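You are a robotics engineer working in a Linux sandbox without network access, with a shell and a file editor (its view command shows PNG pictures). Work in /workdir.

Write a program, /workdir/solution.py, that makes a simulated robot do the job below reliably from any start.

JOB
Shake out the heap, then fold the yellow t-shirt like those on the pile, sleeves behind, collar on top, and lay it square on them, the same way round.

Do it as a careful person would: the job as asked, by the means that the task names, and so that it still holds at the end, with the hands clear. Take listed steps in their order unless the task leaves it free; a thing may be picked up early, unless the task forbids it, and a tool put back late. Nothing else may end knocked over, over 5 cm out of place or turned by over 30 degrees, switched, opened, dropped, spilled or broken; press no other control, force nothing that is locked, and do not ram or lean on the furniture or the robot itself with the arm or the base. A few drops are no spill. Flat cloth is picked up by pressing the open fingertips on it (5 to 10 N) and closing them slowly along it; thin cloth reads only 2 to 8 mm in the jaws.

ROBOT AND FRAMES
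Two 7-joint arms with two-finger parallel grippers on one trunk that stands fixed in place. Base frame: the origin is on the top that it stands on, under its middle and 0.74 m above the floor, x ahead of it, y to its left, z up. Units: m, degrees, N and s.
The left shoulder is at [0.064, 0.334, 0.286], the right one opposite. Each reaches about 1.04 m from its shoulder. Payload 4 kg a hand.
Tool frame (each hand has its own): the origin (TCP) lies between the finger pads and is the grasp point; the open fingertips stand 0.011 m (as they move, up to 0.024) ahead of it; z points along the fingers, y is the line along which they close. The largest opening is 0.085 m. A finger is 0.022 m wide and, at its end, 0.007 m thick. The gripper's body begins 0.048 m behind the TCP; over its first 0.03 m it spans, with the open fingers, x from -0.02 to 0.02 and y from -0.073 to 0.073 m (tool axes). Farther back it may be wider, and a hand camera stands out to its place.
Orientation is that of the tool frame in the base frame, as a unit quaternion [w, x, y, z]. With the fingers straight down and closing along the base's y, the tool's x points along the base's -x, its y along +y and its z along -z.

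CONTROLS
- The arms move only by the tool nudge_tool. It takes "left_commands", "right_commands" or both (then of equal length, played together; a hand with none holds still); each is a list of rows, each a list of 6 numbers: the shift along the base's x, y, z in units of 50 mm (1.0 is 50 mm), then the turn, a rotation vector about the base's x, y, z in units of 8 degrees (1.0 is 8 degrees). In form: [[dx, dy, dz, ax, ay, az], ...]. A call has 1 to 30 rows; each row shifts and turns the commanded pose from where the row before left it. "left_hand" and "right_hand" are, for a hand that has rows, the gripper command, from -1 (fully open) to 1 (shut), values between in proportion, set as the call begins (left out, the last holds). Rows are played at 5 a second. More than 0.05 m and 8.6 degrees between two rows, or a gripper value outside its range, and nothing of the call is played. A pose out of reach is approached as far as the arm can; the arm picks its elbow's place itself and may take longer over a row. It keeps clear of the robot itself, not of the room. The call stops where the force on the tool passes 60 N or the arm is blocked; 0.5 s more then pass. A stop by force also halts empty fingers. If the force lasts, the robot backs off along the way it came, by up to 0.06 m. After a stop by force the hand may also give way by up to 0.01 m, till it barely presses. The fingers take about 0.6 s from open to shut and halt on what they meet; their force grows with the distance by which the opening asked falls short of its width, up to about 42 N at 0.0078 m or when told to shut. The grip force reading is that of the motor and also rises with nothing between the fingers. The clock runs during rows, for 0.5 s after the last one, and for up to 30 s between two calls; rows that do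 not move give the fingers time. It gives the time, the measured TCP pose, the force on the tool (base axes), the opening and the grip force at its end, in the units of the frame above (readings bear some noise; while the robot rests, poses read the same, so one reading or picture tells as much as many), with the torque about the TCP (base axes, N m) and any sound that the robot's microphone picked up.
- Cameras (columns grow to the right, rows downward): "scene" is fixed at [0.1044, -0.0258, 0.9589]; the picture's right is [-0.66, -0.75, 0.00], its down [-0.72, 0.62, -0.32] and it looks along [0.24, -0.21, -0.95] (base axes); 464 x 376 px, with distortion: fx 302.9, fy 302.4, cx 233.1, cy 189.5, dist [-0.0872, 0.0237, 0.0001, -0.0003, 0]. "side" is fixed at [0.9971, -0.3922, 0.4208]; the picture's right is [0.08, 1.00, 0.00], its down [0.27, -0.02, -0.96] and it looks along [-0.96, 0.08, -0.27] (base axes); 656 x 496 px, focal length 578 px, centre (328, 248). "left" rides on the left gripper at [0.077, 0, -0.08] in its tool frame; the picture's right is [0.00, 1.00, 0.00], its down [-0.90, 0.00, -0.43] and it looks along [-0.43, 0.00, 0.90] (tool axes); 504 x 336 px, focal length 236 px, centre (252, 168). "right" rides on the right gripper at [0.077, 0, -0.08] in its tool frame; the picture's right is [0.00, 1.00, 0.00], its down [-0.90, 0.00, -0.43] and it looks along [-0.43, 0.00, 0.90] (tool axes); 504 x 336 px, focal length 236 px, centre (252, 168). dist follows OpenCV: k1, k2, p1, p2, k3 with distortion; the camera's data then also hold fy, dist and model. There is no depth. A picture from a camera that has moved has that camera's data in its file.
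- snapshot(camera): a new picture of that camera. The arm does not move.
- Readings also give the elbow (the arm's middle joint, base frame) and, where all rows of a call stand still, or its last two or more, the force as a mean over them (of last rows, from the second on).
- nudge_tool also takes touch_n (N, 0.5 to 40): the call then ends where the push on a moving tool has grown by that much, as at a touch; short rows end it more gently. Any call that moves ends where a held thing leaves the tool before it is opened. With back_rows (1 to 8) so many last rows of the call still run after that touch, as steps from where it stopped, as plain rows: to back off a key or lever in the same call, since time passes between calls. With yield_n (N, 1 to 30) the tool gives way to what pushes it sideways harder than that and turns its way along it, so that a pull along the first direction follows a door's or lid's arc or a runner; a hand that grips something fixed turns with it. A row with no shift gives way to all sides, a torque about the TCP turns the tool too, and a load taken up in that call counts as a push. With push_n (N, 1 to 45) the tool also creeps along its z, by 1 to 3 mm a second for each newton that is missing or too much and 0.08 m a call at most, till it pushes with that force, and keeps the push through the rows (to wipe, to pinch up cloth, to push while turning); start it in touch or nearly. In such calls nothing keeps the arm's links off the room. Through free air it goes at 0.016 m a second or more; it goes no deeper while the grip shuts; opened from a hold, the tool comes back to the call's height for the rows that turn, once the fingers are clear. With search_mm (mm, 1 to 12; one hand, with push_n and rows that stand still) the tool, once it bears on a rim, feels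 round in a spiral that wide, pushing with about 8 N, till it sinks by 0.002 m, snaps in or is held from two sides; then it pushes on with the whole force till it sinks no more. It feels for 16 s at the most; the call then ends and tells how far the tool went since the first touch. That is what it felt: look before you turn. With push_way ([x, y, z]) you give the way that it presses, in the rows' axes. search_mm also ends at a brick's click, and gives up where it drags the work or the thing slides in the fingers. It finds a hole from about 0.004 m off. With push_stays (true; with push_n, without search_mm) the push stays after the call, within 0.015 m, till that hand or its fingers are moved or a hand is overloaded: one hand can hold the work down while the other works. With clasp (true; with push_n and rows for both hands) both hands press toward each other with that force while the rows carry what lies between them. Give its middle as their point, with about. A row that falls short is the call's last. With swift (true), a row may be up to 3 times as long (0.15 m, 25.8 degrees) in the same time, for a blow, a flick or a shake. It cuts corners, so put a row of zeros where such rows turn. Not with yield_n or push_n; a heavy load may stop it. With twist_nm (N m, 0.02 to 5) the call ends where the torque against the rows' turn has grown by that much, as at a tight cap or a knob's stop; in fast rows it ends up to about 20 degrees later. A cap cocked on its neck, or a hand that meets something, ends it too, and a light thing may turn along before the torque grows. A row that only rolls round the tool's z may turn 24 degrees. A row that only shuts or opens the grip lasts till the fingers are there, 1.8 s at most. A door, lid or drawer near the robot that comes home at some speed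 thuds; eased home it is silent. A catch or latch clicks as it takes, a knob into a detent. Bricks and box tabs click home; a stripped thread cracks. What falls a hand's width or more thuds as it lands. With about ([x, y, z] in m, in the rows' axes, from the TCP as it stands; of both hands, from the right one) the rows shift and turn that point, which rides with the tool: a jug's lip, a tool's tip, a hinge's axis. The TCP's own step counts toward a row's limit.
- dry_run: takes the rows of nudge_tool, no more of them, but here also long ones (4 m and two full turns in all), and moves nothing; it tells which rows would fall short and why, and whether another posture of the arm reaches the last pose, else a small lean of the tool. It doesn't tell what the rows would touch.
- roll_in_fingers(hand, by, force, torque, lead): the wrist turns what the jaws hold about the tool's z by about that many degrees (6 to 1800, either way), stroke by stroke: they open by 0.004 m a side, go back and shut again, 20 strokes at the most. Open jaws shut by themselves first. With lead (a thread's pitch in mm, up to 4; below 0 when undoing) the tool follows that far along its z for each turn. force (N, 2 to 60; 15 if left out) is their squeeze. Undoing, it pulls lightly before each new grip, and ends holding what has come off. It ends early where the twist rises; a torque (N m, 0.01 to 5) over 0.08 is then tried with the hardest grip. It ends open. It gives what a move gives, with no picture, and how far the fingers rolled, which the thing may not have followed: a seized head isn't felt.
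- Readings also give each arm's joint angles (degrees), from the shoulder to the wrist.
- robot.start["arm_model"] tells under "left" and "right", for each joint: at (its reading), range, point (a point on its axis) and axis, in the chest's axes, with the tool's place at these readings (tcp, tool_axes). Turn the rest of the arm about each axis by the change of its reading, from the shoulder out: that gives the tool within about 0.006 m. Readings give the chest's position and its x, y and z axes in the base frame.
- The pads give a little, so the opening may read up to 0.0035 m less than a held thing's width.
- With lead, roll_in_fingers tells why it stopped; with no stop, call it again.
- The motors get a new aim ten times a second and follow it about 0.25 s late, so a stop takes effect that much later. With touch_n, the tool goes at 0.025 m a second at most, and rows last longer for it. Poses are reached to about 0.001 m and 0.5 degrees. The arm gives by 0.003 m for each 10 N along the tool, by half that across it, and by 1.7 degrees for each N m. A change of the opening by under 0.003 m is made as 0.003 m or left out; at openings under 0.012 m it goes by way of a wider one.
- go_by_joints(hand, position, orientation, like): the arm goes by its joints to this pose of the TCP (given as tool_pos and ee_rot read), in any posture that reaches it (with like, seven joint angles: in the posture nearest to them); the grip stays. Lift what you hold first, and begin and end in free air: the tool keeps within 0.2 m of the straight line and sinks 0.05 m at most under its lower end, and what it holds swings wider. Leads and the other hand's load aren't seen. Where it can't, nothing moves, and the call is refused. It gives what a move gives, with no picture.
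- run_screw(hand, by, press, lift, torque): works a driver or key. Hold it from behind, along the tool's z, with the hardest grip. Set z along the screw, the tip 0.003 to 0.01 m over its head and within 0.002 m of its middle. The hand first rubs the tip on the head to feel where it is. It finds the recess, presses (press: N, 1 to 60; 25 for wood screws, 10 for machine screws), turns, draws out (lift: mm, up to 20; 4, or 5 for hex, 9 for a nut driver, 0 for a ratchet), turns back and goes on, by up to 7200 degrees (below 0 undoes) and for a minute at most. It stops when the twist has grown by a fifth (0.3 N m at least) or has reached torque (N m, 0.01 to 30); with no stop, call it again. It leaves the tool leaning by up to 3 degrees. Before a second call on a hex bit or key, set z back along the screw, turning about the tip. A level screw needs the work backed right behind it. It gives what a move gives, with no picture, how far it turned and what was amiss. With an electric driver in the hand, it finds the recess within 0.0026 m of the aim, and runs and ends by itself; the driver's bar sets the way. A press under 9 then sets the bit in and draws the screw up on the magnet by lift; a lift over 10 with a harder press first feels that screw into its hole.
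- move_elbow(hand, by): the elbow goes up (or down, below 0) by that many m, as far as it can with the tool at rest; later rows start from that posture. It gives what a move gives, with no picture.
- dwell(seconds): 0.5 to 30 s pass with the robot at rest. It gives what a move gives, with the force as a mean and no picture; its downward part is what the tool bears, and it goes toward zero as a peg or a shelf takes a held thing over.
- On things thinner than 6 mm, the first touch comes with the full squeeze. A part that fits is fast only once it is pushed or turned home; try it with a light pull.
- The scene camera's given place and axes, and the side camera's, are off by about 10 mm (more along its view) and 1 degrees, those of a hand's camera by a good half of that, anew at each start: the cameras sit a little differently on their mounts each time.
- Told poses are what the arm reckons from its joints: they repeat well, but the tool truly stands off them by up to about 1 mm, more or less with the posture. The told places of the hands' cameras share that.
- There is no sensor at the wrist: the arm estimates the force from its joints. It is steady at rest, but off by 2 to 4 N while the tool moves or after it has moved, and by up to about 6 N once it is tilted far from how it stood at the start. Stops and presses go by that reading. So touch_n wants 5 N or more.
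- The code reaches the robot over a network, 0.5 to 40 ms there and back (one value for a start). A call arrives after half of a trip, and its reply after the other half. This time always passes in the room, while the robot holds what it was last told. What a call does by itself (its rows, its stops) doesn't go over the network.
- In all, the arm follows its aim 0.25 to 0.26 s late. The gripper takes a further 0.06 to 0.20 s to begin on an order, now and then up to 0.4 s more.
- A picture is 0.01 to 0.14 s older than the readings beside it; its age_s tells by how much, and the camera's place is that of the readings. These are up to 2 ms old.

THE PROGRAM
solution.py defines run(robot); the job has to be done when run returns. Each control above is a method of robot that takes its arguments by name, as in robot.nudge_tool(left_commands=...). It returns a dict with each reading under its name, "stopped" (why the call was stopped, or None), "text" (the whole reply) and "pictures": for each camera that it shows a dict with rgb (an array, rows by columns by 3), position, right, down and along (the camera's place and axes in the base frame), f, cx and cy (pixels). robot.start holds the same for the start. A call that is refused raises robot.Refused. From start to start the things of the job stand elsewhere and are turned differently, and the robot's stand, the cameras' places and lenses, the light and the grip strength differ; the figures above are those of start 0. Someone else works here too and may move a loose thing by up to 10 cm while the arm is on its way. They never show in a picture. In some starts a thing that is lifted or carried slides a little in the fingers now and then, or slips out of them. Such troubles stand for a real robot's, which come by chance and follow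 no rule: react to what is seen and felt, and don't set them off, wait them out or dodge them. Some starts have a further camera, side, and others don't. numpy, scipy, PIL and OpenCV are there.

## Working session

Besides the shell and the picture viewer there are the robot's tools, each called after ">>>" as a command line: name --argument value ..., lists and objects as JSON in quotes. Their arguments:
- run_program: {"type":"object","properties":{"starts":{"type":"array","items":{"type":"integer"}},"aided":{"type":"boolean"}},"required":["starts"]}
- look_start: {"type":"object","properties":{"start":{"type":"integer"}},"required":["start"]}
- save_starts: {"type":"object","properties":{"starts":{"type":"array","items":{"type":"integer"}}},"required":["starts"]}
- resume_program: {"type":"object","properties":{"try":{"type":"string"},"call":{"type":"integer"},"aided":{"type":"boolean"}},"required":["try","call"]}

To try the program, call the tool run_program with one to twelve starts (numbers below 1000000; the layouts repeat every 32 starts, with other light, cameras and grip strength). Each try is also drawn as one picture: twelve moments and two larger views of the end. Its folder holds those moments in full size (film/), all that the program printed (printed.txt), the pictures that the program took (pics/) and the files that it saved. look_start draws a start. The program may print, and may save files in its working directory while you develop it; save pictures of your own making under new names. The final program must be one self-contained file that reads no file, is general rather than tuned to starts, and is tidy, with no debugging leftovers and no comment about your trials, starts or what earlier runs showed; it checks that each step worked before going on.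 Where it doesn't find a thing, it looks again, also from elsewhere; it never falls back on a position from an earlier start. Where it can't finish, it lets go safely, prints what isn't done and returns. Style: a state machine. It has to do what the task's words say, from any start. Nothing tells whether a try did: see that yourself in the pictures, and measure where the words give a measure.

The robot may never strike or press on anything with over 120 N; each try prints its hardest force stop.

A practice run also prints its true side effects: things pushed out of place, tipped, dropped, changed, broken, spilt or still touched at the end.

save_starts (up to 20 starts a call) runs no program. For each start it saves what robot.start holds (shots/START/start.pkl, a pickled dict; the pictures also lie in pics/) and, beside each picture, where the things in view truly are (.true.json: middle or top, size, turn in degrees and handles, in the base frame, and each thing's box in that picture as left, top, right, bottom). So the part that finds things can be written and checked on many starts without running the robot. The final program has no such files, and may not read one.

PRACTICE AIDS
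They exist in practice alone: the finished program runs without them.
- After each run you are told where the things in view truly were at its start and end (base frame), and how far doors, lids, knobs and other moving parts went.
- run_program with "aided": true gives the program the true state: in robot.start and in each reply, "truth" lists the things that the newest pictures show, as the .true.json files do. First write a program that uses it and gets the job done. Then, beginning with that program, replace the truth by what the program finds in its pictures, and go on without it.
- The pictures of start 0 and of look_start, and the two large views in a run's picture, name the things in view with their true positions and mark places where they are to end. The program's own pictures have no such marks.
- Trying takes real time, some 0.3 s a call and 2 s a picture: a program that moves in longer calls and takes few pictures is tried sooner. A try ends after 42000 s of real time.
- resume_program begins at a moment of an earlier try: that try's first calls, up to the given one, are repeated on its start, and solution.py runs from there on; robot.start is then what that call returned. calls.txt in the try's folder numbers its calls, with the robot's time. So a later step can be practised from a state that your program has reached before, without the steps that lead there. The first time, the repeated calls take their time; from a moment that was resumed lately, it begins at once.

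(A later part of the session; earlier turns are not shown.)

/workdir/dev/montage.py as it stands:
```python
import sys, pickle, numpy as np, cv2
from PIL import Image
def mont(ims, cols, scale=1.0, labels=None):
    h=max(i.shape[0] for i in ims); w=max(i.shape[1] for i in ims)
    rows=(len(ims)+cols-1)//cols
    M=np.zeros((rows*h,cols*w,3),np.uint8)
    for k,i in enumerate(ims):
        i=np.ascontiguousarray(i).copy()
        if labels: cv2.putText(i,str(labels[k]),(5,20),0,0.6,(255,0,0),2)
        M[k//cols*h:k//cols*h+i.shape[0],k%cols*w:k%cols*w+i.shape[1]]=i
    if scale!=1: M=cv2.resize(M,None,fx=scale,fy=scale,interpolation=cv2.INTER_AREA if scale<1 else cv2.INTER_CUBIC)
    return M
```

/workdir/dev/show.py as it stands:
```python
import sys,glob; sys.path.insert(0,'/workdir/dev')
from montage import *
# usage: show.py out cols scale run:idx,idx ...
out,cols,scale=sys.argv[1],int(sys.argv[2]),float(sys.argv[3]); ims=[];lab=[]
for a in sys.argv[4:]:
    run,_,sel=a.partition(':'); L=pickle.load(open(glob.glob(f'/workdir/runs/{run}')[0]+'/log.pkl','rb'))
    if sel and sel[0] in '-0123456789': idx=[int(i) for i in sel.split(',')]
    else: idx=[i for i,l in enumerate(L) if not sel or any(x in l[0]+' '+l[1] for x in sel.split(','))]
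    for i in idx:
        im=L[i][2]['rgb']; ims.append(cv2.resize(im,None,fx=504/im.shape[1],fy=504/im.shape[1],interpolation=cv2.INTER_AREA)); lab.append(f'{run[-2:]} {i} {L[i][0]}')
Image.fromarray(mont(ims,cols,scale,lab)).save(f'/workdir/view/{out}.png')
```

View /workdir/view/a.png

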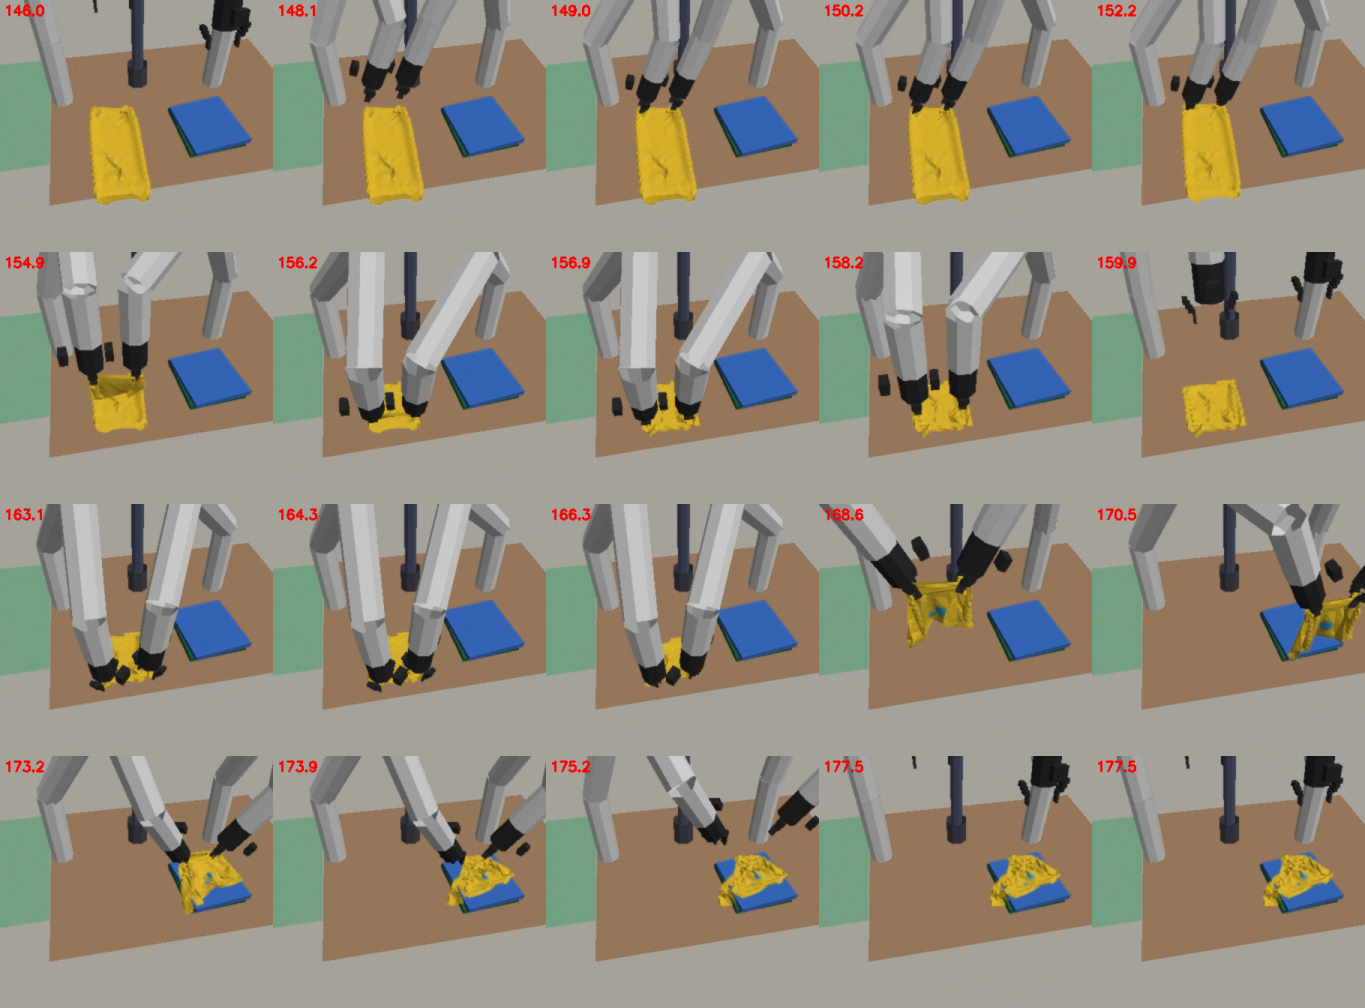

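```bash
cd /workdir; python3 dev/ort.py 4 900 0.05 0.62 -0.42 0.12 009_start2:9,17,22,27,33,36 ; cp view/a.png view/b.png; python3 dev/show.py c 4 0.9 009_start2:36,37,38,39,40,41,42,43,44,45,46,47; cat dev/exp7.py | head -150
```

```text
import os
def unit(deg): return np.array([np.cos(np.radians(deg)),np.sin(np.radians(deg))])
def head(v): return np.degrees(np.arctan2(v[1],v[0]))
class Frame:
    def __init__(s,o,phi): s.o=np.array(o,float); s.phi=phi; s.ev=unit(phi); s.eu=unit(phi+90)
    def xy(s,u,v): return s.o+u*s.eu+v*s.ev
    def uv(s,p): d=np.array(p)[...,:2]-s.o; return np.stack([d@s.eu,d@s.ev],-1)
    def P(s,u,v,z,yaw,tu=0,tv=0): return P(*s.xy(u,v),z,s.phi+yaw,*(tu*s.eu+tv*s.ev))
    def T(s,*a): return tip(s.P(*a))
UP=lambda z:P(0,0,z)
class Stop(Exception): pass
def elbow(b,h):
    if abs(b.last[h+'_joint angles'][2])>35: b.note(b.robot.move_elbow(hand=h,by=0.3),'elbow')
def tip(p): return p-P(*(0.024*orient(*p[3:]).apply([0,0,1])))
def pinch(b,poses,w=0.036,via={},lift=0.06,z0=0.0,slack={}):
    k={h[0]+'g':G(w) for h in poses}
    b.move(**{h:via.get(h,[])+[p+UP(lift+z0)] for h,p in poses.items()},**k,tag='hover')
    for h in poses: elbow(b,h)
    for h in poses: b.snap(h,'hover')
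    b.move(**{h:p+UP(0.003+z0+0.011*np.sin(np.radians(np.linalg.norm(p[4:])))) for h,p in poses.items()},tag='approach',step=0.03)
    b.nudge('press',push_n=7,**{h+'_commands':[[0]*6,[0]*6,[float(v)/0.05 for v in slack.get(h,(0,0))]+[0]*4] for h in poses})
    b.grip('both' if len(poses)==2 else list(poses)[0],1,1,push_n=7)
    for h in poses: b.snap(h,'pinched')
    if min(b.last[h+'_opening'] for h in poses)<0.0008:
        b.snap('side','empty'); raise Stop()
def corners(b,tag):
    b.snap('side',tag); return np.array(b.truth['own_corners'])
def let_go(b,paths,w=0.024):
    b.grip('both' if len(paths)==2 else list(paths)[0],G(w),1)
    b.move(**paths,tag='clear',step=0.06)
def look(b,tag,x=0.30,y=-0.12,z=0.5):
    b.move(right=[b.pose('right')*[1,1,0,1,1,1]+UP(0.22),P(x,y,z,0,11,0)],left=[b.pose('left')*[1,1,0,1,1,1]+UP(0.22),P(0.36,0.3,0.3,0)],rg=-1)
    for h in SIDES: elbow(b,h)
    pic=b.snap('right',tag); corners(b,tag)
    return pts_of(shirt_map(pic,0.008))
def edges(p,phi=-5,lo=0.04,hi=0.22):
    F=Frame(p.mean(0),phi)
    for _ in range(2):
        q=F.uv(p); v0=np.percentile(q[:,1],0.5); V=np.arange(lo,hi,0.01)+v0
        E=np.array([(lambda u:(u.min(),u.max()))(q[np.abs(q[:,1]-v)<0.003,0]) for v in V])
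        a,c=np.polyfit(V,E.mean(1),1); F=Frame(F.xy(c+a*v0,v0),F.phi+np.degrees(np.arctan(a)))
    q=F.uv(p); prof=[(lambda u:np.round([u.min(),u.max()],3).tolist() if len(u) else None)(q[np.abs(q[:,1]-v)<0.003,0]) for v in np.arange(0.01,0.48,0.04)]
    say('edges',F.o.round(3),round(F.phi,1),'len',q[:,1].max().round(3),prof)
    return F,q

def s_tips(b):
    YC=-0.16; half=0.24
    W=[(0.63,0.43,25),(0.62,0.3,15),(0.5,0.2,5),(0.36,0.13,-5),(0.24,0.08,-20)]
    go=lambda V:b.move(left=[P(x,YC+half,z,-10,t) for x,z,t in V],right=[P(x,YC-half,z,10,t) for x,z,t in V],step=0.07)
    go(W); c=corners(b,'tips'); e=c[:2,0].max()-0.53
    if e>0: go([(max(0.24-e*1.2,0.18),0.08,-30)])
    let_go(b,{h:[b.pose(h)+P(0.02,0,0.12)] for h in SIDES},0.03)
def s_hem(b):
    c=corners(b,'tips'); l,r=sorted(c[:2,:2],key=lambda p:-p[1]); F=Frame((l+r)/2,head(l-r)-90); d=np.linalg.norm(l-r)/2-0.01
    pinch(b,{'left':F.T(d,-0.01,0,135),'right':F.T(-d,-0.01,0,-135)},slack={'left':-0.012*F.eu,'right':0.012*F.eu})
    T=Frame((0.125,-0.11),-6); d=0.153
    def way(W): return dict(left=[T.T(d+e,v,z,y,0,t) for v,z,y,t,e in W],right=[T.T(-d-e,v,z,-y,0,t) for v,z,y,t,e in W])
    b.move(**way([(0.36,0.18,110,10,0),(0.39,0.5,90,35,0)]),step=0.08)
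    b.snap('side','hemhold')
    b.move(**way([(0.52,0.48,90,35,0),(0.51,0.28,90,15,0),(0.38,0.16,80,0,0),(0.2,0.08,60,-15,0),(0.1,0.045,45,-25,0),(0.035,0.018,45,-33,-0.003)]),step=0.07)
    b.snap('side','draped'); b.snap('left','draped')
    let_go(b,way([(0.025,0.024,45,-33,0.008),(0.005,0.02,45,-36,0.026),(0.005,0.1,45,-36,0.026)]))
def side_way(F,sg,m,v,yaw,tv,lean0=0,lean=35,uf=0.109,z1=0.016,shift=0.018):
    """m: material point at the inner finger; F: frame before the pinch"""
    u1=2*uf-m; zt=min(0.04,0.02+0.15*(m-u1))
    f=lambda u,z,t:F.T(sg*(u+shift),v,z,yaw,sg*t,tv)
    way=[f(m-0.008,zt*0.7,lean0),f(m-0.03,zt,lean0+(lean-lean0)*0.2),f(u1+0.02,zt,lean),f(u1,z1,lean)]
    return way,[f(u1-0.012,z1+0.008,lean),f(u1-0.03,z1+0.015,lean),f(u1-0.03,0.12,lean)]
def cuff(q,sg):
    k=q[(q[:,1]>0.27)]; t=k[np.argmax(k@[sg*0.97,0.24])]; k=k[np.abs(k[:,1]-(t[1]-0.022))<0.008]
    return np.array([(k[:,0]*sg).max(),t[1]-0.022])
def hem_edge(q,sg): return (q[np.abs(q[:,1]-0.035)<0.005,0]*sg).max()
def s_left(b):
    F,q=edges(look(b,'flat')); uh=hem_edge(q,1); us,vs=cuff(q,1); say('left',uh,us,vs)
    if q[:,1].max()<0.4 or us<0.2: raise Stop()
    H=F.T(uh-0.003,0.028,0,0,0,-15); S=F.T(us-0.005,vs,0,0)
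    pinch(b,{'left':H,'right':S},via={'left':[F.T(uh+0.05,0.1,0.25,0,0,-15)],'right':[F.T(0.1,vs,0.3,0)]})
    h,h2=side_way(F,1,uh-0.021,0.028,0,-15); s,s2=side_way(F,1,us-0.023,vs,0,0)
    b.move(left=h,right=s,step=0.04,turn=8)
    b.snap('side','fold'); b.snap('left','fold')
    let_go(b,dict(left=h2,right=s2))
def half_frame(p):
    F,q=edges(p); V=np.arange(0.04,0.22,0.01); E=[q[np.abs(q[:,1]-v)<0.003,0].min() for v in V]; a,c=np.polyfit(V,E,1)
    F=Frame(F.xy(c,0),F.phi+np.degrees(np.arctan(a))); F=Frame(F.xy(0.175,0),F.phi); return F,F.uv(p)
def s_right(b):
    F,q=half_frame(look(b,'left')); us,vs=cuff(q,-1); say('right',us,vs,F.o,F.phi)
    pinch(b,{'right':F.T(-us+0.005,vs,0,0)})
    s,s2=side_way(F,-1,us-0.023,vs,0,0,z1=0.024)
    b.move(right=s,step=0.04,turn=8); b.snap('side','fold')
    let_go(b,dict(right=s2))
    p=look(b,'sleeve'); _,q0=edges(p)
    if np.ptp(q0[q0[:,1]<0.1,0])<0.24: return
    c=np.array(b.truth['own_corners']); r=min(c[:2],key=lambda p:p[1]); F=Frame(F.xy(-0.018,0),F.phi); u,v=F.uv(r); say('corner',u,v,r)
    if u>-0.075: return
    q=F.uv(p); uh=hem_edge(q,-1)
    if -u<uh-0.02: raise Stop()
    pinch(b,{'right':F.T(-uh+0.003,0.028,0,0,0,-27)},via={'right':[F.T(-uh,0.1,0.25,0,0,-27)]})
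    h,h2=side_way(F,-1,0.154,0.028,0,-27,shift=0.01)
    b.move(right=h,step=0.04,turn=8); b.snap('side','fold')
    let_go(b,dict(right=h2))
def s_half(b):
    F,q=edges(look(b,'strip'),hi=0.4); wd=np.ptp(q[:,0]); hem=q[np.abs(q[:,1]-0.025)<0.005,0]
    if wd>0.26: raise Stop()
    ul,ur=hem.max()-0.024,hem.min()+0.024
    def both(W): return dict(left=[F.T(ul,v,z,-90,tu,tv) for v,z,tu,tv in W],right=[F.T(ur,v,z,-90,tu,tv) for v,z,tu,tv in W])
    k=both([(0.12,0.25,-18,0),(0.006,0,-18,0)])
    pinch(b,{h:v[1] for h,v in k.items()},via={h:v[:1] for h,v in k.items()},w=0.04,z0=0.004)
    b.move(**both([(0.015,0.04,-18,0),(0.08,0.085,-14,0),(0.22,0.11,-5,0)]),step=0.048,turn=8)
    b.snap('left','mid'); b.snap('side','mid')
    b.move(**both([(0.36,0.09,0,-5),(0.405,0.035,0,-15)]),step=0.048,turn=8)
    b.snap('side','half')
    let_go(b,both([(0.417,0.043,0,-15),(0.44,0.05,0,-10),(0.44,0.14,0,0)]))
def rect(p):
    (cx,cy),_,a=cv2.minAreaRect((p*1000).astype(np.float32)); F=Frame((cx/1000,cy/1000),(a+45)%90-45); q=F.uv(p)
    lo,hi=np.percentile(q,0.2,axis=0),np.percentile(q,99.8,axis=0); say('rect',F.o,F.phi,lo,hi)
    return Frame(F.xy((lo[0]+hi[0])/2,lo[1]),F.phi),hi-lo
def s_carry(b):
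    F,size=rect(look(b,'packet',0.4,-0.11,0.36)); d=0.078
    def both(W): return dict(left=[f.T(d,v,z,90,-8,tv) for f,v,z,tv in W],right=[f.T(-d,v,z,-90,8,tv) for f,v,z,tv in W])
    q=both([(F,0,0.2,0),(F,0.012,0,0)])
    pinch(b,{h:v[1] for h,v in q.items()},via={h:v[:1] for h,v in q.items()},w=0.055,z0=0.01)
    T=Frame((0.344,0.289),-18) if 'ST' not in os.environ else Frame((0.35,0.3),-10)
    b.move(**both([(F,0.02,0.08,0),(F,0.07,0.2,0),(F,0.1,0.32,0)]),step=0.048,turn=8)
    b.snap('side','lifted')
    b.move(**both([(T,0.0,0.32,-15),(T,-0.14,0.30,-25)]),step=0.048,turn=8)
    b.snap('side','over'); b.snap('scene','over')
    b.move(**both([(T,-0.14,0.26,-25),(T,-0.08,0.215,-20),(T,0.01,0.15,-15),(T,0.07,0.095,-15),(T,0.1,0.058,-20)]),step=0.035,turn=8)
    b.snap('scene','placed'); b.snap('side','placed')
    let_go(b,both([(T,0.115,0.07,-20),(T,0.14,0.085,-20),(T,0.14,0.16,-10)]),0.035)
    b.move(left=P(T.o[0]-0.03,T.o[1],0.36,0,11),right=P(0.5,-0.2,0.25,-30),lg=-1)
    b.snap('left','end'); b.snap('scene','end'); b.snap('side','end')
STAGES=[s_tips,s_hem,s_left,s_right,s_half,s_carry]
def run(robot):
    b=Bot(robot); a,z=map(int,os.environ.get('ST','0,6').split(','))
    try:
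        for k in range(a,z):
            say('STAGE',k); STAGES[k](b)
            if 'ST' in os.environ: robot.store('st%d'%(k+1))
    except Stop: print('stopped in stage',k)
```

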